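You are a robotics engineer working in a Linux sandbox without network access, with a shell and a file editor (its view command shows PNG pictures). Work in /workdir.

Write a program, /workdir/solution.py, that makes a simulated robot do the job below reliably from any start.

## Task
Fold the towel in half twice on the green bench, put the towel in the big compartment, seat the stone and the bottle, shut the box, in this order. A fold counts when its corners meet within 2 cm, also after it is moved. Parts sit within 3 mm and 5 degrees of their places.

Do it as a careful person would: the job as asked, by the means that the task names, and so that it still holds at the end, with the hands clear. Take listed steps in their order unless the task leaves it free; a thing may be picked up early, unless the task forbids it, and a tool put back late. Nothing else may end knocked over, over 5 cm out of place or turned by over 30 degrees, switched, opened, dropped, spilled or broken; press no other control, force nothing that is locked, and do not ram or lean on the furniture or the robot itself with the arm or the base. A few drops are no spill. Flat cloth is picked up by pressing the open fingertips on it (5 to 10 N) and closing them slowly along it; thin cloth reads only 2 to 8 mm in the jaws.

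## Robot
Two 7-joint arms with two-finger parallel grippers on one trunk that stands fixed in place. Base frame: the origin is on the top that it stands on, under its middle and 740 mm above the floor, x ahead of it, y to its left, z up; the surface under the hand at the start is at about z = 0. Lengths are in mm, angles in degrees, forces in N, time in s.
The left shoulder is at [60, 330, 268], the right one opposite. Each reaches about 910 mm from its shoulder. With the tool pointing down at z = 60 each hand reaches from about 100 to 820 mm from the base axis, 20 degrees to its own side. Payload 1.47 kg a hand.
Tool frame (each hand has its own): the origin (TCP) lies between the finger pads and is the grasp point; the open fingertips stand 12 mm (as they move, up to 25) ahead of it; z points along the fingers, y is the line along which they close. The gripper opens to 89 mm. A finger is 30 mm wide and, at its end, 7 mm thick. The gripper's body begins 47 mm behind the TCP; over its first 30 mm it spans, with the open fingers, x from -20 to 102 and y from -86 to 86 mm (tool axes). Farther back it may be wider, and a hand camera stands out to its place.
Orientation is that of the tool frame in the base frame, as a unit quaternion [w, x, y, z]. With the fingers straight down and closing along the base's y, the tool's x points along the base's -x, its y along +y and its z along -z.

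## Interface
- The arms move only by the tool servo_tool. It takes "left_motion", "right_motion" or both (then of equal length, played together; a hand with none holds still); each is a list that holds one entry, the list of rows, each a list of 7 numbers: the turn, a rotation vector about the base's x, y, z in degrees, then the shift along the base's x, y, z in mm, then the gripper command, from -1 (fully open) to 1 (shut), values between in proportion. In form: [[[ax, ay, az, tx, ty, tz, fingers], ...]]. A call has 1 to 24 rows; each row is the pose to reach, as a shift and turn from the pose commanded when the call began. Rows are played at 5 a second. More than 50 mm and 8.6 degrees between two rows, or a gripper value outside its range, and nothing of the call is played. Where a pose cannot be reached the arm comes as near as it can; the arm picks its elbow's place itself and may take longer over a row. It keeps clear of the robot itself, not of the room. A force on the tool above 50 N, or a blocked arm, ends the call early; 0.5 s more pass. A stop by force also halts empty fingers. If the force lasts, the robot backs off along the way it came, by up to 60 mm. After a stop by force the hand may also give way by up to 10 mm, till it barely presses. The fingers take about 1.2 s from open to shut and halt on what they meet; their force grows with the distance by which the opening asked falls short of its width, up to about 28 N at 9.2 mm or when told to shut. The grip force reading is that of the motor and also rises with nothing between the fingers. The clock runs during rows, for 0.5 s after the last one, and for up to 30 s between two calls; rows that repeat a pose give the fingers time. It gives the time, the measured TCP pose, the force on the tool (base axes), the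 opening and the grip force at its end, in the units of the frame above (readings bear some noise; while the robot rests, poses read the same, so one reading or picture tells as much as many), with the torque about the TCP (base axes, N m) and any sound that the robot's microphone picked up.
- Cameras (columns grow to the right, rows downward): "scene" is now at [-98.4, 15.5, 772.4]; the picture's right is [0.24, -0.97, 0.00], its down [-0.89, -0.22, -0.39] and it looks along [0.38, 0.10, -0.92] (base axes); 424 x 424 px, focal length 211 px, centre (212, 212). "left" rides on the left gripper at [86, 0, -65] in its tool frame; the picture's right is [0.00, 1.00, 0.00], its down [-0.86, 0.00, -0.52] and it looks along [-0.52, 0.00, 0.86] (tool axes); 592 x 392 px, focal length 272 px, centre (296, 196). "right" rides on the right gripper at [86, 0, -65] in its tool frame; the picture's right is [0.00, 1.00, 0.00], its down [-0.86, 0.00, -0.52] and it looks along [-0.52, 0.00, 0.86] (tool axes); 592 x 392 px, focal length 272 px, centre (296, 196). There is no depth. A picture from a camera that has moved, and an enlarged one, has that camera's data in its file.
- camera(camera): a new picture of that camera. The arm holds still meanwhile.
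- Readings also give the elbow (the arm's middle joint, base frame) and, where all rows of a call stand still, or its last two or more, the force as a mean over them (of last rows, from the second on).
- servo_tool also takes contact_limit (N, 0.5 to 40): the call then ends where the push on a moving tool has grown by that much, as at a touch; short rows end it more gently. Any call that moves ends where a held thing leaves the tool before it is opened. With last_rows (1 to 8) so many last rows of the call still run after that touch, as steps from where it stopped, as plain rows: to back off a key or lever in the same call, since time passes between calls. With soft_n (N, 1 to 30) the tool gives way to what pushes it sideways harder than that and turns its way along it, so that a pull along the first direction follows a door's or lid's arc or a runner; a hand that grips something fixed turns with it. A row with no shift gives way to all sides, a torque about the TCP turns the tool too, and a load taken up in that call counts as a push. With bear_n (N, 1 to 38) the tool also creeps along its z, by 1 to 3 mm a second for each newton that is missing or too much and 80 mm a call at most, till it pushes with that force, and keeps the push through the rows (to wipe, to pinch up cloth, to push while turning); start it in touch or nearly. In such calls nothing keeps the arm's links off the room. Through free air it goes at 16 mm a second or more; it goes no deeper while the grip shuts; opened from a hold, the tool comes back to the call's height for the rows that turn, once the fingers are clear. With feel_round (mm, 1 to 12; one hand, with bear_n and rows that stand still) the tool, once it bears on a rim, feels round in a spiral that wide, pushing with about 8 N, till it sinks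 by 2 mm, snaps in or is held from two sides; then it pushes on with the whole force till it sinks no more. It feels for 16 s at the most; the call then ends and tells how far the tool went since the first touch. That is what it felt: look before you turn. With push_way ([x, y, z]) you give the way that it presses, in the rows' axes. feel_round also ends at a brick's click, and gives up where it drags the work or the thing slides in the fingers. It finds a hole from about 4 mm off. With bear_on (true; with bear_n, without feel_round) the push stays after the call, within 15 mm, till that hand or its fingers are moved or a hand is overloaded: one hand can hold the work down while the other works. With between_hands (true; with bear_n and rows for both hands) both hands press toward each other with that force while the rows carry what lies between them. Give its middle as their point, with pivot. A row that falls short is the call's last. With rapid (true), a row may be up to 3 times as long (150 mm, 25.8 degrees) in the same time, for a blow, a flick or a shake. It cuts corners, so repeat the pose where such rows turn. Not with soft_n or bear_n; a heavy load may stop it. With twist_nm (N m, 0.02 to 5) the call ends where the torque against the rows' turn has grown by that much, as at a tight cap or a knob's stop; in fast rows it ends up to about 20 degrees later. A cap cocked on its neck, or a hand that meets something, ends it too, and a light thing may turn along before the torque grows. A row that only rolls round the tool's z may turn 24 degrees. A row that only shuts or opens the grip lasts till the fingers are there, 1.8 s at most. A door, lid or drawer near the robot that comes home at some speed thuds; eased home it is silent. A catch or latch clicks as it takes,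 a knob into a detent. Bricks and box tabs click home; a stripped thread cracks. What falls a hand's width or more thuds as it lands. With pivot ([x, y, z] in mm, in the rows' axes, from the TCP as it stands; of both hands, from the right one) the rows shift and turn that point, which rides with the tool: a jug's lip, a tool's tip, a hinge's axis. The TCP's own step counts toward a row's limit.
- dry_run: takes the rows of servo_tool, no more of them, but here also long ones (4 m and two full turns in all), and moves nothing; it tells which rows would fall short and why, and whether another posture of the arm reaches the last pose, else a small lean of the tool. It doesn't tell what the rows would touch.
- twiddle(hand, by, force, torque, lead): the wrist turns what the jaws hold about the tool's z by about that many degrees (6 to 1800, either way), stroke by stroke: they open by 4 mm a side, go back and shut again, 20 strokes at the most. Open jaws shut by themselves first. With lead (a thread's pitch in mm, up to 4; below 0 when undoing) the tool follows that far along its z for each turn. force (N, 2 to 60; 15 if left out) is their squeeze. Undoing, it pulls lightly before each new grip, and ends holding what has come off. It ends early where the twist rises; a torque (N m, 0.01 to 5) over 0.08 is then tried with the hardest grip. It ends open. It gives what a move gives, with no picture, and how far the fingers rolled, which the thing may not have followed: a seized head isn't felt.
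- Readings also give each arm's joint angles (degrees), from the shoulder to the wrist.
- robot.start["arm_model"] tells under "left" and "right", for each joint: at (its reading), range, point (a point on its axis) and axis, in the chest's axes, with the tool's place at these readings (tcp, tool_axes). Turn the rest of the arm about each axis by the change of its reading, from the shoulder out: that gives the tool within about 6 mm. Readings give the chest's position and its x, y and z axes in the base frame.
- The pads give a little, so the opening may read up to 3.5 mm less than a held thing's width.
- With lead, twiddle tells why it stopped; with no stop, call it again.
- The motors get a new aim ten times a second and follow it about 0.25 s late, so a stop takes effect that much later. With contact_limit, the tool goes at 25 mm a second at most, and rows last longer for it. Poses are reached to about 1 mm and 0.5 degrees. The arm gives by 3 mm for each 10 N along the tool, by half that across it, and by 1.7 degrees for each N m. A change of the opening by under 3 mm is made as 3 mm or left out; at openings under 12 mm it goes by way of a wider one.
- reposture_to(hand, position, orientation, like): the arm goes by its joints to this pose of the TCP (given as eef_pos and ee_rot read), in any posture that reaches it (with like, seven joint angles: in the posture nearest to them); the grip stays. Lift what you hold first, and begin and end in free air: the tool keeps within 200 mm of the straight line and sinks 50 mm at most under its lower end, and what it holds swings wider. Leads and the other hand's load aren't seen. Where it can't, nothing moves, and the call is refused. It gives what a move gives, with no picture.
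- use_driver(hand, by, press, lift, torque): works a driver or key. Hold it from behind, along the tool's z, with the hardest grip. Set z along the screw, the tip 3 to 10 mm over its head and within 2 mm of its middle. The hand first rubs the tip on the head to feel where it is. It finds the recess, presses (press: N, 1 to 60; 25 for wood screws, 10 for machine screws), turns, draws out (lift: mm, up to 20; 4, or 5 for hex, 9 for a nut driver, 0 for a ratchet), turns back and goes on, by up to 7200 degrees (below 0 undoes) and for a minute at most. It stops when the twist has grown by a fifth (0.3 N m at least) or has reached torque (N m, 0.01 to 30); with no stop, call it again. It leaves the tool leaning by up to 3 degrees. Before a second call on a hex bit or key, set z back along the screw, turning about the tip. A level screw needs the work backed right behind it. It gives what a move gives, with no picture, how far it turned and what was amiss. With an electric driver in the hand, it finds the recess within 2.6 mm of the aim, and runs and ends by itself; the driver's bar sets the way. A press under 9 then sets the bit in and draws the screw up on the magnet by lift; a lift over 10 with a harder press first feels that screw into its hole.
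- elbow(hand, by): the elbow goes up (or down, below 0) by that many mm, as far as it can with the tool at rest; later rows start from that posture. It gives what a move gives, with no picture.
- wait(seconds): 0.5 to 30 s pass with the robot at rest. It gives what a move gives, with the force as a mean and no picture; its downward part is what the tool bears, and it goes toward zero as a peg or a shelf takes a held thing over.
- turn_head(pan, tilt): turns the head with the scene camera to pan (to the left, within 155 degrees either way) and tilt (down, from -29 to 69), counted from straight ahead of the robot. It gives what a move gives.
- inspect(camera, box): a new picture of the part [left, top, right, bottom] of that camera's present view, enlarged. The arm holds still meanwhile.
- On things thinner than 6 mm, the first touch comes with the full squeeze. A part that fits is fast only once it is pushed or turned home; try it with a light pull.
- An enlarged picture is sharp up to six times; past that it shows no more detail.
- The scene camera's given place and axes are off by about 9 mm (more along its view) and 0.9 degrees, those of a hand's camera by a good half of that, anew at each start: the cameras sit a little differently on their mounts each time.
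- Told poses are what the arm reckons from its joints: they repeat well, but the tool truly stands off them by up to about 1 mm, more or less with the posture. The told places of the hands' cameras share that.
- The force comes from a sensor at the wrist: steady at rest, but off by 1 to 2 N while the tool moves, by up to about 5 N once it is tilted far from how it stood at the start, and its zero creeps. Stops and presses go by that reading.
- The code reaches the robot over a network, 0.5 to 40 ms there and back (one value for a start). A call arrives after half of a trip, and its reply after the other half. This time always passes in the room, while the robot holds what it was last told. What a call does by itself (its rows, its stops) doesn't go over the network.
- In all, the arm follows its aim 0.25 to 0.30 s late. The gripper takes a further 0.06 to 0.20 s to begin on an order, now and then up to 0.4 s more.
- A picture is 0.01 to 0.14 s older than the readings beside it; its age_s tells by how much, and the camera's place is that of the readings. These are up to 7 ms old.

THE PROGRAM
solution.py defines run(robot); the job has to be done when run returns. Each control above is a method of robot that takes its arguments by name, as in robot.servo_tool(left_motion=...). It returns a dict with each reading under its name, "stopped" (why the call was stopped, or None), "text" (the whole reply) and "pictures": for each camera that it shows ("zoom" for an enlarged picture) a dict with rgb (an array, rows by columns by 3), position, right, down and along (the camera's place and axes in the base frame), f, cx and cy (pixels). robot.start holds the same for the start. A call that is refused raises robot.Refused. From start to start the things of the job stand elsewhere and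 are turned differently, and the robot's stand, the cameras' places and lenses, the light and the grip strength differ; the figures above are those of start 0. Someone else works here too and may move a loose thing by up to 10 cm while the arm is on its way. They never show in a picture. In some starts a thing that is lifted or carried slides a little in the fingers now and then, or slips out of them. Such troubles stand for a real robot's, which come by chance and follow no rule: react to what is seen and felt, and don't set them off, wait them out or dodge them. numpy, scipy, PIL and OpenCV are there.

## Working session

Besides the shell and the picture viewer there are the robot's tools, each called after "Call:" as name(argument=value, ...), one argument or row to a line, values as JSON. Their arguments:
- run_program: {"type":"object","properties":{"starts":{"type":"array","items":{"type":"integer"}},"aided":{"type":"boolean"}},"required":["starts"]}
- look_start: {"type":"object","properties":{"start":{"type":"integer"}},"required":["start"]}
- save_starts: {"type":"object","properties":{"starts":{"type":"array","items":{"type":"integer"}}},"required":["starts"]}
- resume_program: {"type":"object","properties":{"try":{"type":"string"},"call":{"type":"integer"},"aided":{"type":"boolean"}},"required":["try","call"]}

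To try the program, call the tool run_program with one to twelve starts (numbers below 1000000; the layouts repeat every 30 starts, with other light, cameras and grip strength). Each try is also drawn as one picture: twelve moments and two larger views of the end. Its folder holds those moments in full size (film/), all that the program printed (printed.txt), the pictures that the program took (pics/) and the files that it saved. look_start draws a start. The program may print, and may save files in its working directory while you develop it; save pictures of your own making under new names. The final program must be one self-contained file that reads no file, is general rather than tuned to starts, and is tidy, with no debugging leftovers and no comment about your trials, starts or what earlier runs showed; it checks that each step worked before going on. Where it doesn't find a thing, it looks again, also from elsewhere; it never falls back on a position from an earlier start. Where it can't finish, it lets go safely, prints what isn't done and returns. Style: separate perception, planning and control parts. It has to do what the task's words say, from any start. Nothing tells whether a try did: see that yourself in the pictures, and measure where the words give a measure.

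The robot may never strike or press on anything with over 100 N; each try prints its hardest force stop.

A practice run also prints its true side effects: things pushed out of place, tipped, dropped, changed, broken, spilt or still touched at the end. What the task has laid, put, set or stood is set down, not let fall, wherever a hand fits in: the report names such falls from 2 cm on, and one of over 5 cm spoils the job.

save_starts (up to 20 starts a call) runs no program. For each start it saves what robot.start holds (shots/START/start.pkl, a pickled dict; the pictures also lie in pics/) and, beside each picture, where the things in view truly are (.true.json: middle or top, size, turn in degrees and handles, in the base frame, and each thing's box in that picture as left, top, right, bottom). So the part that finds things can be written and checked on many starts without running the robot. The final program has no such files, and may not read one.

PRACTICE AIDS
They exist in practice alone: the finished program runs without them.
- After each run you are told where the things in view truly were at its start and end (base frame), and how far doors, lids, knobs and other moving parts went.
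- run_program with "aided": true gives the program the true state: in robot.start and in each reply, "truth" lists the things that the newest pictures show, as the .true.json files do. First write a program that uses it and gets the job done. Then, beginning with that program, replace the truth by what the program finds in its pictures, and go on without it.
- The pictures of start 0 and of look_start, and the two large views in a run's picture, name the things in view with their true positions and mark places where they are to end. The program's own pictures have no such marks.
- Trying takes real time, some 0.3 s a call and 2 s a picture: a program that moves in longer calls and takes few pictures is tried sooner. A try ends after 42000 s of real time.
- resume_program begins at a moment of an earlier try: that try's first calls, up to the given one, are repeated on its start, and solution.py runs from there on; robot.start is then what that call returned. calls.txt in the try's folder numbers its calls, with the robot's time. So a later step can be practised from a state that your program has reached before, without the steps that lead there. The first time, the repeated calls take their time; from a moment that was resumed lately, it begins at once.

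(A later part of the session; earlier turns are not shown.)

```bash
cd /workdir && cat src/h_control.py; cat dev/tail.py dev/cloth.py dev/res.py dev/side.py dev/build.py
```

```text
# ======================================================================================
# Control
# ======================================================================================

class Arms:
    """Moves the arms and keeps the last readings and the commanded poses."""

    ROWS_PER_CALL = 21

    def __init__(self, robot):
        self.robot = robot
        self.reply = robot.start
        self.aim = {hand: self.pose(hand) for hand in HANDS}
        self.opening = {hand: min(self.width(hand) + 0.1, FULL_OPENING) for hand in HANDS}
        self.refused = []

    def pose(self, hand):
        w, x, y, z = self.reply[f"{hand}_ee_rot"]
        return Pose(np.array(self.reply[f"{hand}_eef_pos"], float), Rotation.from_quat([x, y, z, w]).as_matrix())

    def joints(self, hand):
        return np.array(self.reply[f"{hand}_joint angles"], float) * JOINT_SIGNS[hand]

    def width(self, hand):
        return float(self.reply[f"{hand}_grip_width"])

    def force(self, hand):
        return np.array(self.reply[f"{hand}_wrist_force"], float)

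    def _rows(self, hand, poses, openings):
        aim = self.aim[hand]
        return [[[float(value) for value in (*turn_vector(pose.axes @ aim.axes.T), *(pose.point - aim.point),
                                             np.clip(1 - 2 * opening / FULL_OPENING, -1, 1))]
                 for pose, opening in zip(poses, openings)]]

    def play(self, paths, openings=None, may_slip=False, **options):
        """Plays a list of poses for each given hand. Returns whether a touch that was asked for ended it.

        With `may_slip` the hands go on when something leaves their fingers.
        """
        count = max(len(path) for path in paths.values())
        paths = {hand: list(path) + [path[-1]] * (count - len(path)) for hand, path in paths.items()}
        grips = {hand: np.broadcast_to((openings or self.opening)[hand], count) for hand in paths}
        first = 0
        while first < count:
            part = slice(first, min(first + self.ROWS_PER_CALL, count))
            motions = {f"{hand}_motion": self._rows(hand, paths[hand][part], grips[hand][part]) for hand in paths}
            try:
                self.reply = self.robot.servo_tool(**motions, **options)
            except self.robot.Refused as refusal:
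                raise Trouble(f"a move was refused: {refusal}")
            stopped = self.reply["stopped"] or ""
            fell_short = "out of reach" in self.reply["text"]
            slipped = re.search(r"row (\d+).*left the tool", stopped)
            first = min(first + max(int(slipped[1]), 1), part.stop) if slipped else part.stop
            for hand in paths:
                self.opening[hand] = float(grips[hand][first - 1])
                lost = stopped or fell_short or "bear_n" in options or "soft_n" in options
                self.aim[hand] = self.pose(hand) if lost else paths[hand][first - 1]
            if "as much as was asked" in stopped or "feel_round" in options:
                return True
            if may_slip and "left the tool" in stopped:
                self.move({hand: paths[hand][first - 1] for hand in paths}, may_slip=True)
            elif stopped or fell_short:
                raise Trouble(stopped or "out of reach")
        return False

    def move(self, goals, step=45.0, settle=0, **options):
        """Takes the given hands on straight ways to their goals, all arriving together."""
        count = max(len(straight(self.aim[hand], goal, step)) for hand, goal in goals.items())
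        return self.play({hand: straight(self.aim[hand], goal, count=count) + [goal] * settle
                          for hand, goal in goals.items()}, **options)

    def shift(self, hand, shift, **options):
        return self.move({hand: self.aim[hand].shifted(shift)}, **options)

    def settle(self, hand, goal):
        """Moves to `goal` and takes up what the arm falls short of it."""
        self.move({hand: goal}, settle=1)
        pose = self.pose(hand)
        self.move({hand: Pose(2 * goal.point - pose.point, goal.axes @ pose.axes.T @ goal.axes)}, settle=1)

    def grip(self, openings, rows=1):
        ramps = {hand: np.linspace(self.opening[hand], opening, rows + 1)[1:] for hand, opening in openings.items()}
        self.play({hand: [self.aim[hand]] * rows for hand in openings}, ramps, may_slip=True)

    def open(self, hand):
        if self.opening[hand] < FULL_OPENING - 0.5:
            self.grip({hand: FULL_OPENING})

    def reposture(self, hand, joints):
        pose = arm_chain(hand, joints)[2]
        x, y, z, w = Rotation.from_matrix(pose.axes).as_quat()
        try:
            self.reply = self.robot.reposture_to(hand=hand, position=pose.point.tolist(), orientation=[w, x, y, z],
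                                                 like=(joints * JOINT_SIGNS[hand]).tolist())
        except self.robot.Refused as refusal:
            self.refused.append((hand, joints))
            raise Trouble(f"a posture was refused: {refusal}")
        arrived = norm(self.pose(hand).point - pose.point) < 4.0
        self.aim[hand] = pose if arrived else self.pose(hand)
        if self.reply["stopped"] or not arrived:
            raise Trouble(self.reply["stopped"] or "the arm did not reach its posture")

    def wait(self, seconds):
        self.reply = self.robot.wait(seconds=seconds)


class Eyes:
    """Takes the pictures and learns how the cameras sit on their mounts."""

    def __init__(self, arms):
        self.arms = arms
        self.mounts = {name: [] for name in (*HANDS, "scene")}
        self.last = {}

    def _view(self, name, picture):
        mount = np.median(self.mounts[name], axis=0) if self.mounts[name] else np.zeros(6)
        return View(picture, mount, self.last[name].bench_tint if name in self.last else None)

    def look(self, name):
        view = self._view(name, self.arms.robot.camera(camera=name)["pictures"][name])
        if name in HANDS and self.arms.width(name) > FULL_OPENING - 1 and len(self.mounts[name]) < 7:
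            mount = hand_camera_mount(view, self.arms.pose(name), self.arms.width(name))
            if mount is not None:
                self.mounts[name].append(mount)
                view = view.mounted(np.median(self.mounts[name], axis=0))
        self.last[name] = view
        return view

    def enlarge(self, centre, radius):
        """The scene camera's picture of the bench round `centre`."""
        whole = self.last["scene"]
        pixels = whole.project(drum(radius, 0, 40) + at_height(centre, 0.0))
        size = np.array(whole.rgb.shape[1::-1])
        side = min(np.ptp(pixels, axis=0).max(), size.min())
        first = ((pixels.min(0) + pixels.max(0) - side) / 2).clip(0, size - side)
        box = [int(value) for value in (*first, *(first + side))]
        return self._view("scene", self.arms.robot.inspect(camera="scene", box=box)["pictures"]["zoom"])


class Workplace:
    """Keeps what is known about the bench and takes the hands safely about it."""

    def __init__(self, robot):
        self.arms = Arms(robot)
        self.eyes = Eyes(self.arms)
        self.bench = self.wall = self.towel = None
        self.things = {}

    @property
    def room(self):
        prisms = {name: thing.prism for name, thing in self.things.items()}
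        if self.towel is not None:
            prisms["towel"] = self.towel.prism
        point, normal = self.wall
        return Room(self.bench, [(point + normal * (20.0 if self.eyes.mounts["scene"] else 50.0), normal)], prisms,
                    self.arms.refused)

    def go(self, hand, joints, load=None):
        arms = self.arms
        room = self.room.without(load.name) if load else self.room
        points = arms.pose(hand).inward(load.skin) if load else None

        def gap_of(postures):
            return posture_gap(hand, postures, room, arms.joints(other(hand)), arms.width(hand), points)

        if np.abs(joints - arms.joints(hand)).max() > 1.0:
            route = find_route(hand, arms.joints(hand), joints, gap_of, room)
            if route is None:
                arms.refused.append((hand, joints))
                raise Trouble(f"no clear way for the {hand} arm")
            for posture in route:
                arms.reposture(hand, posture)

    def travel(self, hand, pose, load=None):
        joints = upright_posture(hand, pose)
        if joint_slack(joints) < 0:
            raise Trouble(f"the {hand} arm cannot take that pose")
        self.go(hand, joints, load)

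    def rise(self, *hands):
        low = {hand: self.arms.aim[hand].at(125.0) for hand in hands if self.arms.aim[hand].point[2] < 115.0}
        if low:
            self.arms.move(low, may_slip=True)

    def rest(self, *hands):
        """Takes the hands out of the way; where one is in the other's way, it parts them first."""
        self.rise(*hands)
        order = sorted(hands, key=lambda hand: norm(self.arms.aim[hand].point - SHOULDER[hand]))
        for tries_left in range(5, -1, -1):
            try:
                for hand in order:
                    self.go(hand, resting_posture(hand))
                return
            except Trouble:
                self.arms.refused[:] = [(arm, joints) for arm, joints in self.arms.refused if (joints != resting_posture(arm)).any()]
                if not tries_left:
                    raise
                self._give_way(hand)
                order = [other(hand), hand]

    def _give_way(self, hand):
        """Shifts a hand a little, the way that gives its arm the most room."""
        arms = self.arms
        goals = [arms.aim[hand].shifted(40 * unit(way)) for way in itertools.product((-1, 0, 1), (-1, 0, 1), (0, 1))]
        postures = np.array([follow(hand, arms.joints(hand), [goal])[0] for goal in goals])
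        margins = np.minimum(posture_gap(hand, postures, self.room, arms.joints(other(hand))), 20 * joint_slack(postures))
        with contextlib.suppress(Trouble):
            arms.move({hand: goals[margins.argmax()]}, step=15.0, may_slip=True)

    def look_at(self, target, distance=340.0, avoid=None):
        """A hand camera's picture of a point, taken from well away from the point `avoid`."""
        for hand in sorted(HANDS * 2, key=lambda hand: abs(norm(target - SHOULDER[hand]) - 480)):
            joints = looking_posture(hand, target, distance, self.room, self.arms.joints(hand), avoid)
            if joints is not None:
                self.rest(other(hand))
                self.rise(hand)
                try:
                    self.go(hand, joints)
                except Trouble:
                    continue
                self.arms.open(hand)
                return self.eyes.look(hand)
        self.rest(*HANDS)
        return self.eyes.enlarge(target, 200.0)

    def _note(self, views, names):
        """Notes where the views show the named things."""
        found = [find_thing(view, name, self.bench) for view in views for name in names]
        for thing, _ in sorted(found, key=lambda match: -match[1]):
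            if thing and thing.name not in self.things and all(
                    known.prism.distance(thing.centre) > 0 for known in self.things.values()):
                self.things[thing.name] = turn_insert_ahead(views, thing) if thing.name == "box" else thing

    def search(self, names, looks):
        """Looks for things anew: with the head, then with the hands wherever the bare bench has not been seen."""
        for name in names:
            self.things.pop(name, None)
        self.rest(*HANDS)
        views = overview = [self.eyes.enlarge(self.bench.outward((along, 0.0)), 330.0) for along in (-290.0, 0.0, 290.0)]
        unseen = replace(self.bench, size=np.subtract(self.bench.size, 60)).lattice(20)
        for looks_left in range(looks, -1, -1):
            self._note(views, [name for name in names if name not in self.things])
            for view in views:
                points = at_height(unseen, 0.0)
                unseen = unseen[(view.sample(view.material("bench"), view.project(points)) < 0.5) | (view.pixel_size(points) > 2.4)]
            hidden = unseen[self.room.without("towel").clearance(unseen) > 12]
            if set(names) <= set(self.things) or not len(hidden) or not looks_left:
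                break
            near = norm(hidden[:, None] - hidden) < 130
            spot = hidden[near[near.sum(1).argmax()]].mean(0)
            views = [self.look_at(at_height(spot, 0.0))]
            unseen = unseen[norm(unseen - spot) > 110]
        return overview

    def measure(self, name):
        """Looks at a thing from near by; searches the bench, the box and the lid if it is not where it was."""
        if name not in self.things or not self._look_round(self.things[name]):
            last = self.things.get(name)
            self.search([name], 10)
            guesses = [self.things[name]] if name in self.things else []
            guesses += [Thing(name, standing(prism.centre, last.yaw if last else 0.0))
                        for prism in self.room.without(name, "stone", "bottle").prisms.values()]
            if not any(self._look_round(guess) for guess in guesses):
                raise Trouble(f"the {name} was not found")
        return self.things[name]

    def _look_round(self, guess):
        """Looks for a thing near a guess, from two sides if need be. Returns whether it is found."""
        name, target = guess.name, at_height(guess.centre, 20.0)
        distance = 340.0 if name in ("box", "lid") else 270.0
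        views = []
        for _ in range(2):
            views.append(self.look_at(target, distance, views[0].pose.point if views else None))
            if self.recognise(views[-1], guess):
                return True
        thing = name != "box" and locate_roughly(views, name, guess.centre, guess.yaw)
        if thing:
            self.things[name] = thing
        return bool(thing)

    def recognise(self, view, guess):
        """Notes where a view shows a thing lying on the bare bench near a guess. Returns whether it does."""
        name = guess.name
        thing, support = fit_thing([view], name, (*guess.centre, guess.yaw), standing if guess.upright else lying)
        if support < 0.6 or not looks_right(view, thing):
            thing, _ = find_thing(view, name, disc(guess.centre, 250.0))
        others = self.room.without(name, "towel", "stone", "bottle").prisms.values() if name != "box" else ()
        if thing is None or any(prism.distance(thing.prism.lattice(20)).min() < -6 for prism in others):
            return False
        self.things[name] = turn_insert_ahead([view], thing) if name == "box" else thing
        return True

    def find_towel(self, near=None):
        """Looks at the towel with the hands till all of its outline has been seen against the bench."""
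        if near is None:
            self.rest(*HANDS)
            near = Towel([self.eyes.look("scene")], self.bench).prism.centre
        views = []
        for _ in range(3):
            views.append(self.look_at(at_height(near, 0.0), 440.0, views[-1].pose.point if views else None))
            self.towel = Towel(views, self.bench)
            if (~self.towel.free).sum() < 25:
                break
            near = (self.towel.prism.centre + self.towel.outline[~self.towel.free].mean(0)) / 2
        self._note(views, [name for name in SEATS if name not in self.things])
        return self.towel

    def _learn_mount(self, hand):
        """Shows a hand's camera its open fingers before one background after another."""
        self.arms.open(hand)
        for wrist in (0.0, 100.0, -100.0, 50.0, -50.0):
            if len(self.eyes.mounts[hand]) < 3:
                self.go(hand, np.r_[resting_posture(hand)[:6], wrist])
                self.eyes.look(hand)
        self.rest(hand)

    def survey(self):
        self.arms.reply = self.arms.robot.turn_head(pan=0.0, tilt=62.0)
        self.bench, self.wall = find_bench(self.eyes.look("scene"))
        self.rest(*HANDS)
        for hand in HANDS:
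            self._learn_mount(hand)
        self.arms.reply = self.arms.robot.turn_head(pan=float(self.bench.centre[1] / 15), tilt=62.0)
        self.bench, self.wall = find_bench(self.eyes.look("scene"))
        overview = self.search(["box", "lid", "stone", "bottle"], 5)
        self.eyes.mounts["scene"] = [scene_camera_mount(overview, [self.measure("lid"), self.measure("box")])]
        self.eyes.last["scene"] = self.eyes.last["scene"].mounted(self.eyes.mounts["scene"][0])
        self.bench, self.wall = find_bench(self.eyes.last["scene"])
import sys, time, pickle, traceback, functools
np.set_printoptions(precision=1, suppress=True, linewidth=220)
_S = dict(t0=time.time(), truth={}, n=0, place=None, calls=0)
def note(*a):
    p = _S['place']
    with open('log.txt', 'a') as f: print(f"[{_S['calls']} {p.arms.reply['time'] if p else 0:.0f}s]", *[round(float(x), 2) if isinstance(x, (float, np.floating)) else x for x in a], file=f)
class Spy:
    def __init__(s, r): s.r = r; s.start = r.start; s.Refused = r.Refused
    def __getattr__(s, k):
        def call(**kw):
            _S['calls'] += 1
            out = getattr(s.r, k)(**kw)
            for t in out.get('truth') or []: _S['truth'][t['name']] = t
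            if out['stopped'] and 'as much as' not in out['stopped']: note('STOP', k, out['stopped'])
            for l in out['text'].split('\n'):
                if 'sound' in l or 'thud' in l or 'heard' in l or 'reach' in l: note('TEXT', l)
            if k in ('camera', 'inspect'):
                p = _S['place']; pic = list(out['pictures'].values())[0]; m = p.eyes.mounts[kw['camera']]
                pickle.dump(dict(pic=pic, cam=kw['camera'], mount=np.median(m, 0) if m else np.zeros(6), truth=out.get('truth'), tool={h: (p.arms.pose(h).point, p.arms.pose(h).axes, p.arms.width(h)) for h in HANDS}), open(f"v{_S['calls']:03d}.pkl", 'wb'))
                pk = _S.get('packer')
                if pk and pk.name and out.get('truth'):
                    t = [t for t in out['truth'] if t['name'] == NAMES[pk.name]]
                    if t:
                        t = t[0]; c = pk.held.pose.outward([0, 0, t['size'][2] / 2])
                        note('INHAND', pk.name, (np.array(t['centre']) - c) @ p.arms.pose(pk.hand).axes, 'yaw', 0 if pk.name == 'bottle' else wrap(t['yaw'] - pk.held.yaw, 180), 'tilt', t['tilt'], 'w', p.arms.width(pk.hand))
            return out
        return call
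NAMES = {'box': 'cleaning kit box', 'lid': 'kit box lid', 'stone': 'oilstone', 'bottle': 'dropper bottle'}
def brief(x):
    if isinstance(x, Thing): return f"{x.name}@{x.pose.point} {x.yaw:.1f}{'' if x.upright else ' lying'}"
    if isinstance(x, Carry): return f"carry {x.hand} to {x.goal.point} worth {x.worth:.0f}"
    if isinstance(x, (tuple, list)): return '(' + ','.join(brief(y) for y in x) + ')'
    if isinstance(x, (float, np.floating)): return f'{x:.2f}'
    if isinstance(x, (str, int, bool, np.bool_, np.ndarray)) or x is None: return str(x)
    return '.'
def trace(owner, name):
    f = owner[name] if isinstance(owner, dict) else getattr(owner, name)
    @functools.wraps(f)
    def g(*a, **k):
        t = time.process_time(); out = f(*a, **k); note(name, *[x for x in a if isinstance(x, str)], '->', brief(out), f'cpu {time.process_time()-t:.1f}'); return out
    owner.__setitem__(name, g) if isinstance(owner, dict) else setattr(owner, name, g)
def _init(s, *a):
    Exception.__init__(s, *a); note('TROUBLE', *a); _S.setdefault('troubles', []).append(str(a[0])[:60])
Trouble.__init__ = _init
def KK(): return np.array(_S['truth']['towel']['own_corners'], float)
def tw(tag, frame=None):
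    t = _S['truth'].get('towel')
    if t:
        K = KK(); D = np.sort(norm(K[:, None] - K)[np.triu_indices(4, 1)]).round().astype(int).tolist()
        L = K if frame is None else np.c_[Rect(frame[:2], frame[2], (0, 0)).inward(K), K[:, 2]]
        note('TOWEL', tag, 'open', t['lies_open'], 'top', t['top_z'], L.round().astype(int).tolist(), 'dist', D)
        return D
def keep(place, stroke=None, station=None):
    pickle.dump(dict(bench=vars(place.bench), wall=place.wall, things={n: vars(t.pose) for n, t in place.things.items()}, mounts=place.eyes.mounts, stroke=stroke and (vars(stroke), station)), open(f"s{_S['calls']:03d}.pkl", 'wb'))
trace(globals(), 'plan_parking')
def run(robot):
    place = _S['place'] = Workplace(Spy(robot)); hist = []
    try:
        place.survey(); note('bench', place.bench, place.wall, brief(list(place.things.values())))
        packer = _S['packer'] = Packer(place); folder = Folder(place, packer)
        near = stroke = station = None
        for k in range(10):
            try:
                towel = place.find_towel(near); near = towel.prism.centre; keep(place, stroke, station)
                D = tw('seen ' + (stroke.kind if stroke else ''), stroke and (placed(station, stroke.length) if stroke.kind == 'flip' else station))
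                if stroke and stroke.kind != 'spread':
                    hist.append(D[1] if stroke.kind == 'halve' else D[5])
                    for p in ([placed(station, stroke.length - 20, stroke.offsets[0] / 3)] if stroke.kind == 'flip' else [placed(station, 20., s * 130) for s in (1, -1)]):
                        place.look_at(at_height(p[:2], 0.), 250.); note('CLOSEUP', stroke.kind, p)
                holds = stroke and stroke.kind != 'spread' and folded_holds(towel, stroke, station) or unfolding_holds(towel)
                stroke = None
                stroke, station = folder.make(holds); hist.append(stroke.kind)
                near = placed(station, 225., *stroke.offsets)[:2] if stroke.kind == 'flip' else placed(station, stroke.sheet.centre[0])[:2]
                if stroke.kind == 'stow':
                    place.look_at(at_height(station[:2], 20.), 300.); hist.append(tw('stowed', station)[5]); keep(place, stroke, station); break
            except Trouble as e: hist.append(str(e)[:30]); near = stroke = None
        print('DONE', hist)
    except Exception: note(traceback.format_exc()); print(traceback.format_exc()[-300:], hist)
import os, json, fcntl
def pop_variant():
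    with open('/workdir/dev/queue.json', 'r+') as f:
        fcntl.flock(f, fcntl.LOCK_EX); q = json.load(f); v = q.pop(0); f.seek(0); f.truncate(); json.dump(q, f)
    return v
def restore(robot, path):
    d = pickle.load(open('/workdir/runs/' + path, 'rb'))
    place = _S['place'] = Workplace(Spy(robot))
    place.bench, place.wall = Rect(**d['bench']), d['wall']
    place.things = {n: Thing(n, Pose(**p)) for n, p in d['things'].items()}
    place.eyes.mounts = d['mounts']
    for t in robot.start.get('truth') or []: _S['truth'][t['name']] = t
    return place, d['stroke'] and (Stroke(**d['stroke'][0]), d['stroke'][1])
def keep(place, stroke=None, station=None):
    pickle.dump(dict(bench=vars(place.bench), wall=place.wall, things={n: vars(t.pose) for n, t in place.things.items()}, mounts=place.eyes.mounts, stroke=stroke and (vars(stroke), station)), open(f"s{_S['calls']:03d}.pkl", 'wb'))
def KK(): return np.array(_S['truth']['towel']['own_corners'], float)
def tw(tag, frame=None, out=print):
    t = _S['truth'].get('towel'); K = KK(); D = norm(K[:, None] - K)
    L = K if frame is None else np.c_[Rect(frame[:2], frame[2], (0, 0)).inward(K), K[:, 2]]
    out(tag, 'top', int(t['top_z']), str(L.round().astype(int).tolist()).replace(' ', ''), *np.sort(D[np.triu_indices(4, 1)]).round().astype(int)[[1, 5]])
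FILM = []
def snap(place, hand, box=None, tag=''):
    r = place.arms.robot
    out = r.inspect(camera=hand, box=box) if box else r.camera(camera=hand)
    im = np.ascontiguousarray(list(out['pictures'].values())[0]['rgb']).astype(np.uint8)
    im = cv2.resize(im, (int(im.shape[1] * 300 / im.shape[0]), 300), interpolation=cv2.INTER_AREA)
    cv2.putText(im, tag, (4, 14), 0, 0.5, (255, 255, 0)); FILM.append(im)
    ims = FILM + [np.zeros_like(FILM[0])] * (-len(FILM) % 4); w = max(i.shape[1] for i in ims)
    ims = [np.pad(i, ((0, 0), (0, w - i.shape[1]), (0, 0))) for i in ims]
    cv2.imwrite('strip.png', np.vstack([np.hstack(ims[i:i + 4]) for i in range(0, len(ims), 4)])[..., ::-1])
def side_cam(place, hand, target, az, busy, dist=300.):
    """Puts a hand's camera low, looking at target along heading az (about)."""
    best = None
    for d, p, da in itertools.product((dist, dist + 60, dist - 50), (40, 30, 20), (0, 15, -15, 30, -30, 50, -50)):
        axes = tool_axes(az + da, p); look = axes @ np.array([-0.52, 0, 0.86])
        pose = Pose(target - d * look - axes @ [86., 0, -65.], axes); q = upright_posture(hand, pose)
        if np.isnan(q).any(): continue
        m = min(posture_gap(hand, q, place.room.without('towel'), busy) - 5, posture_margin(hand, q, place.room), arms_gap({hand: q, other(hand): busy}) - 40)
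        c = abs(da) + (40 - p) * 2 + abs(d - dist) / 5
        if m > 0 and (best is None or c < best[0]): best = c, q
    if best: place.go(hand, best[1]); place.eyes.look(hand)
    return best and best[0]
def zoom(place, hand, target, r=60., tag=''):
    v = place.eyes.last[hand]; p = v.project(target); k = r / v.pixel_size(target)
    snap(place, hand, [int(x) for x in (max(p[0] - k, 0), max(p[1] - .75 * k, 0), p[0] + k, p[1] + .75 * k)], tag)
def smooth(place, jaw, frame, V):
    """Anchor finger at frame, the other one sweeps ahead."""
    arms, hand = place.arms, jaw.hand; w0, w1, h = V.get('w0', 14.), V.get('w1', 88.), V.get('sh', 2.5)
    def P(w, z): return jaw.pose(np.r_[placed(frame, w / 2 + 3.5), z, np.degrees(np.arctan2(h, w + 7))], w)
    arms.grip({hand: w0}); arms.move({hand: P(w0, 60.)}); arms.move({hand: P(w0, 22.)}, settle=1); arms.move({hand: P(w0, 7.)}, step=6., contact_limit=5.)
    ws = np.r_[[w0] * 3, np.linspace(w0, w1, 11)[1:], w1]
    arms.play({hand: [P(w, 7.) for w in ws]}, {hand: ws}, bear_n=V.get('sF', 5.))
    arms.move({hand: P(w1, 110.)}, step=20.)
import glob,sys
src=''.join(open(f).read() for f in sorted(glob.glob('/workdir/src/[a-z]_*.py')))
open('/workdir/dev/lib.py','w').write(src)
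if len(sys.argv)>1:
    extra='' if sys.argv[1]=='final' else ''.join('\n\n'+open(f).read() for f in sys.argv[1:])
    open('/workdir/solution.py','w').write(src+extra)
```

```bash
cd /workdir && cat dev/e10.py dev/rigid.py dev/seen.py dev/show.py dev/cat.py dev/logs.sh dev/ed.py; cat src/e_arm.py
```

```text
def mk(place, stance):
    f = Folder.__new__(Folder); f.place, f.arms, f.eyes, f.stance = place, place.arms, place.eyes, stance; return f
def best_jaw(place, states, room=None):
    room = room or place.room.without('towel'); out = []
    for jaw in [Jaw(h, s) for h in HANDS for s in (1, -1)]:
        q = upright_posture(jaw.hand, jaw.pose(states[0][0]))
        if not np.isnan(q).any(): out.append((way_margin((jaw,), {jaw.hand: q}, states, room), jaw))
    return max(out, key=lambda o: o[0], default=(-999, None))
def over(place, f, frames, W):
    jaw = f.stance[0]; hand = jaw.hand
    place.rest(other(hand)); place.rise(hand); place.arms.grip({hand: W}); f.state = np.c_[frames, [90.], [0.]]; place.travel(hand, jaw.pose(f.state[0], W))
def level(f, fr, rub, share=0.):
    arms, hand = f.arms, f.hands[0]; out = []
    f._glide([rub.state(fr, rub.first, 30.0)], 20.0, settle=3); m0 = np.array(arms.reply[hand + '_moment']); f0 = arms.force(hand)
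    f._glide([rub.state(fr, rub.first, 3.)], 6.0, contact_limit=6.0)
    for k in range(5):
        f._play([rub.state(fr, rub.first, 3. if k == 0 else 0.)] * 4, bear_n=rub.force)
        F = arms.force(hand) - f0; M = 1000 * (np.array(arms.reply[hand + '_moment']) - m0) - np.cross(-tip_length(rub.first) * UP, F)
        e = M[:2] @ left_of(direction(fr[0, 2])) / max(F[2], 2) / (rub.first / 2 + 3.5); out.append((round(rub.heel, 2), round(float(e), 2), round(float(F[2]))))
        if abs(e - share) < 0.2: break
        rub = replace(rub, heel=rub.heel - 0.6 * float(np.clip(e - share, -1.2, 1.2)))
    print('level', out); return rub
def pinch(place, f, ref, rub, V):
    arms, hand = place.arms, f.hands[0]; lo, hi = V.get('ok', (2.9, 4.5))
    for k in range(V.get('tries', 4)):
        fr = placed(ref, (0, 4, -4, 6, -6)[k], (0, 12, -12, 6, -6)[k])[None]
        rub = level(f, fr, rub, V.get('share', 0.)); ws = rub.openings[3:]; f._play([rub.state(fr, w, 0.) for w in ws], ws, bear_n=rub.force)
        f._play([f._at_height(4.)] * 3); place.eyes.look(hand); tw(f'bit {arms.width(hand)}', ref)
        if lo < arms.width(hand) < hi or k == V.get('tries', 4) - 1: break
        zoom(place, hand, arms.pose(hand).point, 30., 'jam')
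        ws = rub.openings[:1:-1]; f._play([rub.state(fr, w, 1.) for w in ws], ws, bear_n=V.get('rF', 5.)); f._glide([f._at_height(44.)], 20.); place.eyes.look(hand); tw('undone', ref)
    snap(place, hand, None, 'bit'); f._play([f.state])
def ridge(place, ref, V, tag=''):
    arms = place.arms; rub = Rub(V.get('W', 60.), 0., V.get('drift', 0.), V.get('h', 0.), V.get('F', 8.))
    S = lambda a, z, t=0.: np.r_[placed(ref, a), z, t][None]
    way = [S(*k) for k in V['way']]; m, jaw = best_jaw(place, [S(0, 0), *way]); hand = jaw.hand; f = mk(place, (jaw,)); print(jaw, round(m))
    over(place, f, ref[None], rub.first); cam = other(hand); target = at_height(placed(ref, 40.)[:2], 70.)
    c = V.get('side', 1) and side_cam(place, cam, target, ref[2] + 90 * V.get('az', 1), arms.joints(hand), 380.)
    if c is None or not V.get('side', 1): cam = 'scene'; place.eyes.look(cam)
    pinch(place, f, ref, rub, V)
    for part in V['parts']:
        if len(part) > 2: f._play(way[part[0]:part[1]] + way[part[1] - 1:part[1]], rapid=True)
        else: f._glide(way[part[0]:part[1]], V.get('step', 16.), settle=1)
        zoom(place, cam, target, 150., str(part)); tw(str(part), ref)
    ws = np.linspace(0, V.get('rel', 50.), 6)[1:]; s = f.state; f._play([np.c_[placed(s, w / 2), s[:, 3:]] for w in ws], ws); f._glide([f._at_height(70.)], 15.); snap(place, hand, None, 'rel'); tw('rel', ref); f.let_go()
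def run(robot):
  try:
    V = pop_variant()
    place, (stroke, station) = restore(robot, V.get('state', '068_start19/s035.pkl')); arms = place.arms
    T = place.towel = Towel([place.eyes.look(V.get('cam', 'right'))], place.bench)
    K = KK(); near, far = ([2, 3], [0, 1])[::V.get('end', 1)]
    a, b = K[near, :2].mean(0), K[far, :2].mean(0); side = np.sign((T.prism.centre - a) @ left_of(b - a))
    ref = placed(np.r_[(a + b) / 2, heading(b - a)], 0., side * V.get('inset', 70.)); tw('pre', ref)
    ridge(place, ref, V)
    place.find_towel(placed(ref, 70.)[:2]); keep(place, stroke, station); snap(place, [h for h in HANDS if np.abs(arms.joints(h) - resting_posture(h)).max() > 3][0]); print('calls', _S['calls'], ref)
  except Exception: print(traceback.format_exc()[-400:])
for n in ('fit_held','plan_relay','locate_roughly'): trace(globals(), n)
trace(Workplace, 'measure'); trace(Packer, '_approach'); trace(Packer, '_sits')
def run(robot):
    place = _S['place'] = Workplace(Spy(robot))
    try:
        t = [t for t in robot.start['truth'] if t['name'] == 'towel'][0]
        place.towel = type('T', (), dict(prism=bounding_rect(np.array(t['corners']), 30.)))
        place.survey(); note('bench', place.bench, place.wall, place.eyes.mounts['scene'], brief(list(place.things.values())))
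        packer = _S['packer'] = Packer(place)
        for name in ('stone', 'bottle', 'lid'):
            for k in range(12):
                try: packer.seat(name); break
                except Trouble: pass
            else: raise Trouble('gave up')
        print('DONE', _S.get('troubles'))
    except Exception: note(traceback.format_exc()); print(traceback.format_exc()[-150:], _S.get('troubles'))
from views import *
import re, lib
lib.note=lambda *a:None
def seen_states(r):
    """(call, views, state, bites, label)"""
    L=open(f'/workdir/runs/{r}/log.txt').read().split('\n'); out=[]
    vs=sorted(int(os.path.basename(f)[1:4]) for f in glob.glob(f'/workdir/runs/{r}/v*.pkl'))
    for f in sorted(glob.glob(f'/workdir/runs/{r}/s*.pkl')):
        n=int(os.path.basename(f)[1:4]); st=pickle.load(open(f,'rb'))
        i=[k for k,l in enumerate(L) if l.startswith(f'[{n} ') and 'TOWEL seen' in l]
        nxt=None
        for l in L[i[0]+1:] if i else []:
            if 'TOWEL seen' in l: break
            if 'COURSE' in l: nxt=l; break
        bites=eval(re.search(r'(\[\[.*\]\])',nxt)[1]) if nxt else []
        kind=re.search(r"kind='(\w+)'",nxt)[1] if nxt else ''
        out.append((n,[load(f'/workdir/runs/{r}/v{n:03d}.pkl')],st,bites,kind))
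    return out
def top(v,c,half=230,cell=1.25):
    g=Grid(c,half,cell); im=np.ascontiguousarray(np.clip(g.show(v,v.rgb,1.5)*1.3,0,255).astype(np.uint8)[::-1]); H=im.shape[0]
    def P(p): q=g.cells(np.asarray(p,float)); q[...,1]=H-1-q[...,1]; return q.round().astype(np.int32) if q.ndim>1 else tuple(int(x) for x in q.round())
    return im,P
if __name__=='__main__':
  ims=[]
  for r in sys.argv[1:]:
    for n,views,st,bites,kind in seen_states(r):
        try: T=Towel(views,Rect(**st['bench']))
        except Trouble: continue
        im,P=top(views[0],T.prism.centre,cell=1.55)
        for c in T.corners[:5]: cv2.circle(im,P(c.point),3,(0,255,255)); cv2.putText(im,f'{c.merit:.1f}'[1:],P(c.point),0,0.4,(255,255,255))
        for k in views[0].truth.get('towel',{}).get('own_corners',[]): cv2.circle(im,P(k),2,(255,255,0),-1)
        for b in bites: cv2.line(im,P(placed(np.array(b),-20)[:2]),P(placed(np.array(b),20)[:2]),(0,0,255),2)
        cv2.putText(im,f'{r[9:]}:{n} {kind}',(3,14),0,0.5,(255,255,0)); ims.append(im)
  save(ims,5)
from views import *
r=sys.argv[1]; nums=[int(a) for a in sys.argv[2:]]
ims=[]
for n in nums:
    v=load(f'/workdir/runs/{r}/v{n:03d}.pkl'); im=np.ascontiguousarray(v.rgb.astype(np.uint8))
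    t=v.truth.get('towel')
    if t:
        for i,k in enumerate(t['own_corners']):
            p=v.project(np.array(k,float))
            if v.holds(p): cv2.circle(im,tuple(int(x) for x in p),3,(0,255,255),1); cv2.putText(im,str(i),(int(p[0])+4,int(p[1])),0,0.4,(255,255,255))
    cv2.putText(im,f'{n} {v.cam}',(5,15),0,0.5,(255,255,0)); ims.append(im)
save(ims,3)
import sys,cv2,numpy as np,glob
ims=[cv2.imread(glob.glob(f'/workdir/runs/{r}_start*/strip.png')[0]) for r in sys.argv[1:]]
w=max(i.shape[1] for i in ims); im=np.vstack([np.pad(i,((0,0),(0,w-i.shape[1]),(0,0))) for i in ims])
k=min(1,1400/im.shape[0],1500/im.shape[1]); cv2.imwrite('/workdir/dev/m.png',cv2.resize(im,None,fx=k,fy=k,interpolation=cv2.INTER_AREA))
#!/bin/bash
# logs.sh PATTERN [RUN]
cd /workdir; r=${2:-$(ls -d runs/*_start* | tail -1 | cut -c6-8)}
for d in $(ls -dv runs/${r}_start*); do echo "== ${d#runs/}"; grep -E "$1" $d/log.txt | cut -c1-${W:-200}; done
def sub(path, old, new):
    path='/workdir/src/'+path if '/' not in path else path
    s=open(path).read(); assert s.count(old)==1, (path, old[:60], s.count(old)); open(path,'w').write(s.replace(old,new))
def between(path, start, end, new):
    path='/workdir/src/'+path if '/' not in path else path
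    s=open(path).read(); assert s.count(start)==1,(path,start,s.count(start)); i=s.index(start); j=s.index(end,i+1) if end else len(s)
    open(path,'w').write(s[:i]+new+s[j:])


# ======================================================================================
# Planning: the arms and the room
# ======================================================================================

JOINT_SIGNS = {"left": np.array([-1, 1, -1, 1, -1, 1, -1]), "right": np.ones(7)}
JOINT_LOW = np.array([-175, -116, -175, -3, -175, -95, -175])
JOINT_HIGH = np.array([175, 118, 175, 181, 175, 178, 175])
LINKS = np.array([[0, 0, 0], [0, 0, 0], [52.5, 0, 293], [-77.5, 0, 342.5], [0, 0, 0], [-76, 0, 97], [0, 0, 150]])
# Spheres round the links: joint, place in that joint's axes, radius.
ARM_SPHERES = [(1, (0, 55, 0), 55), (1, (0, -55, 0), 55), (1, (0, 0, 100), 80), (1, (0, 0, 200), 58),
               (2, (52, 50, 293), 50), (2, (52, -50, 293), 50), (2, (15, 0, 260), 58),
               (3, (-77, 0, 60), 58), (3, (-77, 0, 150), 48), (3, (-77, 0, 240), 55),
               (5, (0, 35, 0), 44), (5, (0, -35, 0), 44), (5, (-76, 0, 0), 42), (5, (-76, 0, 60), 42),
               (6, (0, 14, 30), 40), (6, (0, -14, 30), 40), (6, (0, 25, 76), 29), (6, (0, -25, 76), 29),
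               (6, (-86, 0, 85), 22), (6, (42, 0, 53), 22), (6, (0, 0, 125), 20), (6, (0, 0, 158), 17)]
SPHERE_JOINTS = np.array([sphere[0] for sphere in ARM_SPHERES])
SPHERE_PLACES = np.array([sphere[1] for sphere in ARM_SPHERES], float)
SPHERE_RADII = np.array([sphere[2] for sphere in ARM_SPHERES], float)
WRIST_SPHERES = slice(9, 16)
# The fixed parts of the robot, as upright or leaning rods: foot, head, radius.
POSTS = [((60, 330, 0), (60, 330, 268), 50), ((60, -330, 0), (60, -330, 268), 50),
         ((0, 0, 0), (0, 0, 30), 46), ((0, 0, 60), (-162, 0, 730), 24)]


def gripper_points(opening):
    """Points on the skin of the fingers, their linkage, the gripper's body and its camera, in tool axes."""
    tip, half = tip_length(opening), opening / 2
    side = [(14, half + 6, tip), (15, half + 12.5, tip - 10), (15, half + 12.5, tip - 28), (15, half + 15, tip - 45),
            (12, half + 30, tip - 54), (12, 50 + 0.4 * opening, -38), (26, 50, -47), (26, 0, -47)]
    points = [(x * sx, y * sy, z) for x, y, z in side for sx in (-1, 0, 1) for sy in (-1, 1)]
    points += [(x, y, -49) for x in (70, 102) for y in (-16, 16)]
    return np.stack([np.stack(np.broadcast_arrays(*point, tip)[:3], -1) for point in points], -2)


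def arm_chain(hand, joints):
    """Origins and axes of the seven joints, and the tool's pose, for any array of postures."""
    joints = np.asarray(joints, float)
    origin, frame = np.broadcast_to(SHOULDER[hand], joints.shape[:-1] + (3,)), np.eye(3)
    origins, frames = [], []
    for index in range(7):
        frame = frame @ turn(2 - index % 2, joints[..., index])
        origins.append(origin)
        frames.append(frame)
        origin = origin + frame @ LINKS[index]
    return np.stack(origins, -2), np.stack(frames, -3), Pose(origin, frame * [-1, -1, 1])


def arm_spheres(hand, joints):
    origins, frames, _ = arm_chain(hand, joints)
    return origins[..., SPHERE_JOINTS, :] + (frames[..., SPHERE_JOINTS, :, :] @ SPHERE_PLACES[..., None])[..., 0]


def upright_posture(hand, pose):
    """Joint angles with the elbow straight up for any array of poses; NaN where the arm is too short."""
    point = np.asarray(pose.point, float)
    ahead = np.broadcast_to(pose.axes[..., 2], point.shape)
    flange = point - 247.0 * ahead - SHOULDER[hand]
    upper, lower = norm(LINKS[2]), norm(LINKS[3])
    forearm = outward = unit(flange * [1, 1, 0])
    with np.errstate(invalid="ignore"):
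        for last in [False] * 13 + [True]:
            offset = unit(forearm - ahead * (forearm * ahead).sum(-1, keepdims=True))
            wrist = flange - offset * np.where((offset * outward).sum(-1, keepdims=True) > -0.3, 76.0, -76.0)
            span = norm(wrist)
            cosines = np.stack([(upper ** 2 + span ** 2 - lower ** 2) / (2 * upper * span),
                                (lower ** 2 + span ** 2 - upper ** 2) / (2 * lower * span)])
            bends = np.degrees(np.arccos(cosines if last else cosines.clip(-1, 1)))
            slope = np.degrees(np.arctan2(norm(wrist[..., :2]), wrist[..., 2]))
            swing, lift, reach = heading(wrist), slope - bends[0] - 10.16, slope + bends[1] + 12.75
            frame = turn(2, swing) @ turn(1, reach)
            forearm = frame[..., 2]
        rest = np.swapaxes(frame, -1, -2) @ (pose.axes * [-1, -1, 1])
        bent = np.sign((offset * (flange - wrist)).sum(-1, keepdims=True))
        joints = np.stack([swing, lift, 0 * swing, reach - lift, heading(bent * rest[..., 2]),
                           bent[..., 0] * np.degrees(np.arccos(rest[..., 2, 2].clip(-1, 1))),
                           heading(bent * rest[..., 2, :] * [-1, 1, 1])], -1)
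        return np.where(norm(arm_chain(hand, joints)[2].point - point)[..., None] < 1.0, joints, np.nan)


def follow(hand, joints, poses):
    """The postures that the arm goes through along rows: it moves its joints as little as it can."""
    joints, postures = np.array(joints, float), []
    for pose in poses:
        for _ in range(3):
            origins, frames, tool = arm_chain(hand, joints)
            axes = np.array([frames[index][:, 2 - index % 2] for index in range(7)])
            jacobian = np.vstack([np.cross(axes, tool.point - origins).T / 1000, axes.T])
            error = np.r_[(pose.point - tool.point) / 1000, np.radians(turn_vector(pose.axes @ tool.axes.T))]
            step = jacobian.T @ np.linalg.solve(jacobian @ jacobian.T + 1e-5 * np.eye(6), error)
            joints = joints + np.degrees(step.clip(-0.3, 0.3))
        reached = norm(arm_chain(hand, joints)[2].point - pose.point) < 3.0
        postures.append(joints if reached else joints * np.nan)
    return np.array(postures)


def joint_slack(joints):
    return np.nan_to_num(np.minimum(joints - JOINT_LOW, JOINT_HIGH - joints).min(-1), nan=-90.0)


def arms_gap(joints):
    left, right = (arm_spheres(hand, joints[hand]) for hand in HANDS)
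    squares = (left ** 2).sum(-1)[..., None] + (right ** 2).sum(-1)[..., None, :] - 2 * left @ np.swapaxes(right, -1, -2)
    gaps = np.sqrt(np.abs(squares)) - (SPHERE_RADII[:, None] + SPHERE_RADII)
    return np.nan_to_num(gaps.min((-1, -2)), nan=-99.0)


def room_gap(hand, joints, walls):
    """Least distance of the arm from the walls (point, inward normal) and from the robot's fixed parts."""
    spheres = arm_spheres(hand, joints)
    gaps = [((spheres[..., :2] - point) @ normal - SPHERE_RADII).min(-1) for point, normal in walls]
    for foot, head, radius in POSTS:
        rod = np.subtract(head, foot)
        own = norm(np.subtract(head, SHOULDER[hand])) < 1
        chosen = SPHERE_JOINTS >= 5 if own else SPHERE_JOINTS >= 0
        offsets = spheres[..., chosen, :] - foot
        along = (offsets @ rod / (rod @ rod)).clip(0, 1)[..., None]
        gaps.append((norm(offsets - along * rod) - radius - SPHERE_RADII[chosen]).min(-1))
    return np.nan_to_num(np.min(gaps, axis=0), nan=-99.0)


def reach_slack(joints):
    """How much farther the arm could stretch."""
    return np.nan_to_num(649.0 * (1 - np.cos(np.radians(joints[..., 3] - 22.9) / 2)) - 3.0, nan=-99.0)


def things_gap(pose, local_points, prisms):
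    """Least distance from the prisms of points that ride with the tool."""
    points = pose.point[..., None, :] + local_points @ np.swapaxes(pose.axes, -1, -2)
    gap = np.full(points.shape[:-2], 999.0)
    for prism in prisms:
        gap = np.minimum(gap, np.maximum(prism.distance(points), points[..., 2] - prism.height).min(-1))
    return np.nan_to_num(gap, nan=-99.0)


def straight(start, goal, step=45.0, count=None):
    """Poses on the straight way from `start` (left out) to `goal`."""
    shift, twist = goal.point - start.point, turn_vector(goal.axes @ start.axes.T)
    count = count or int(max(1, np.ceil(norm(shift) / step), np.ceil(norm(twist) / 8.0)))
    return [Pose(start.point + shift * part, turn_matrix(twist * part) @ start.axes)
            for part in np.arange(1, count + 1) / count]


def stack(poses):
    return Pose(np.array([pose.point for pose in poses]), np.array([pose.axes for pose in poses]))
```

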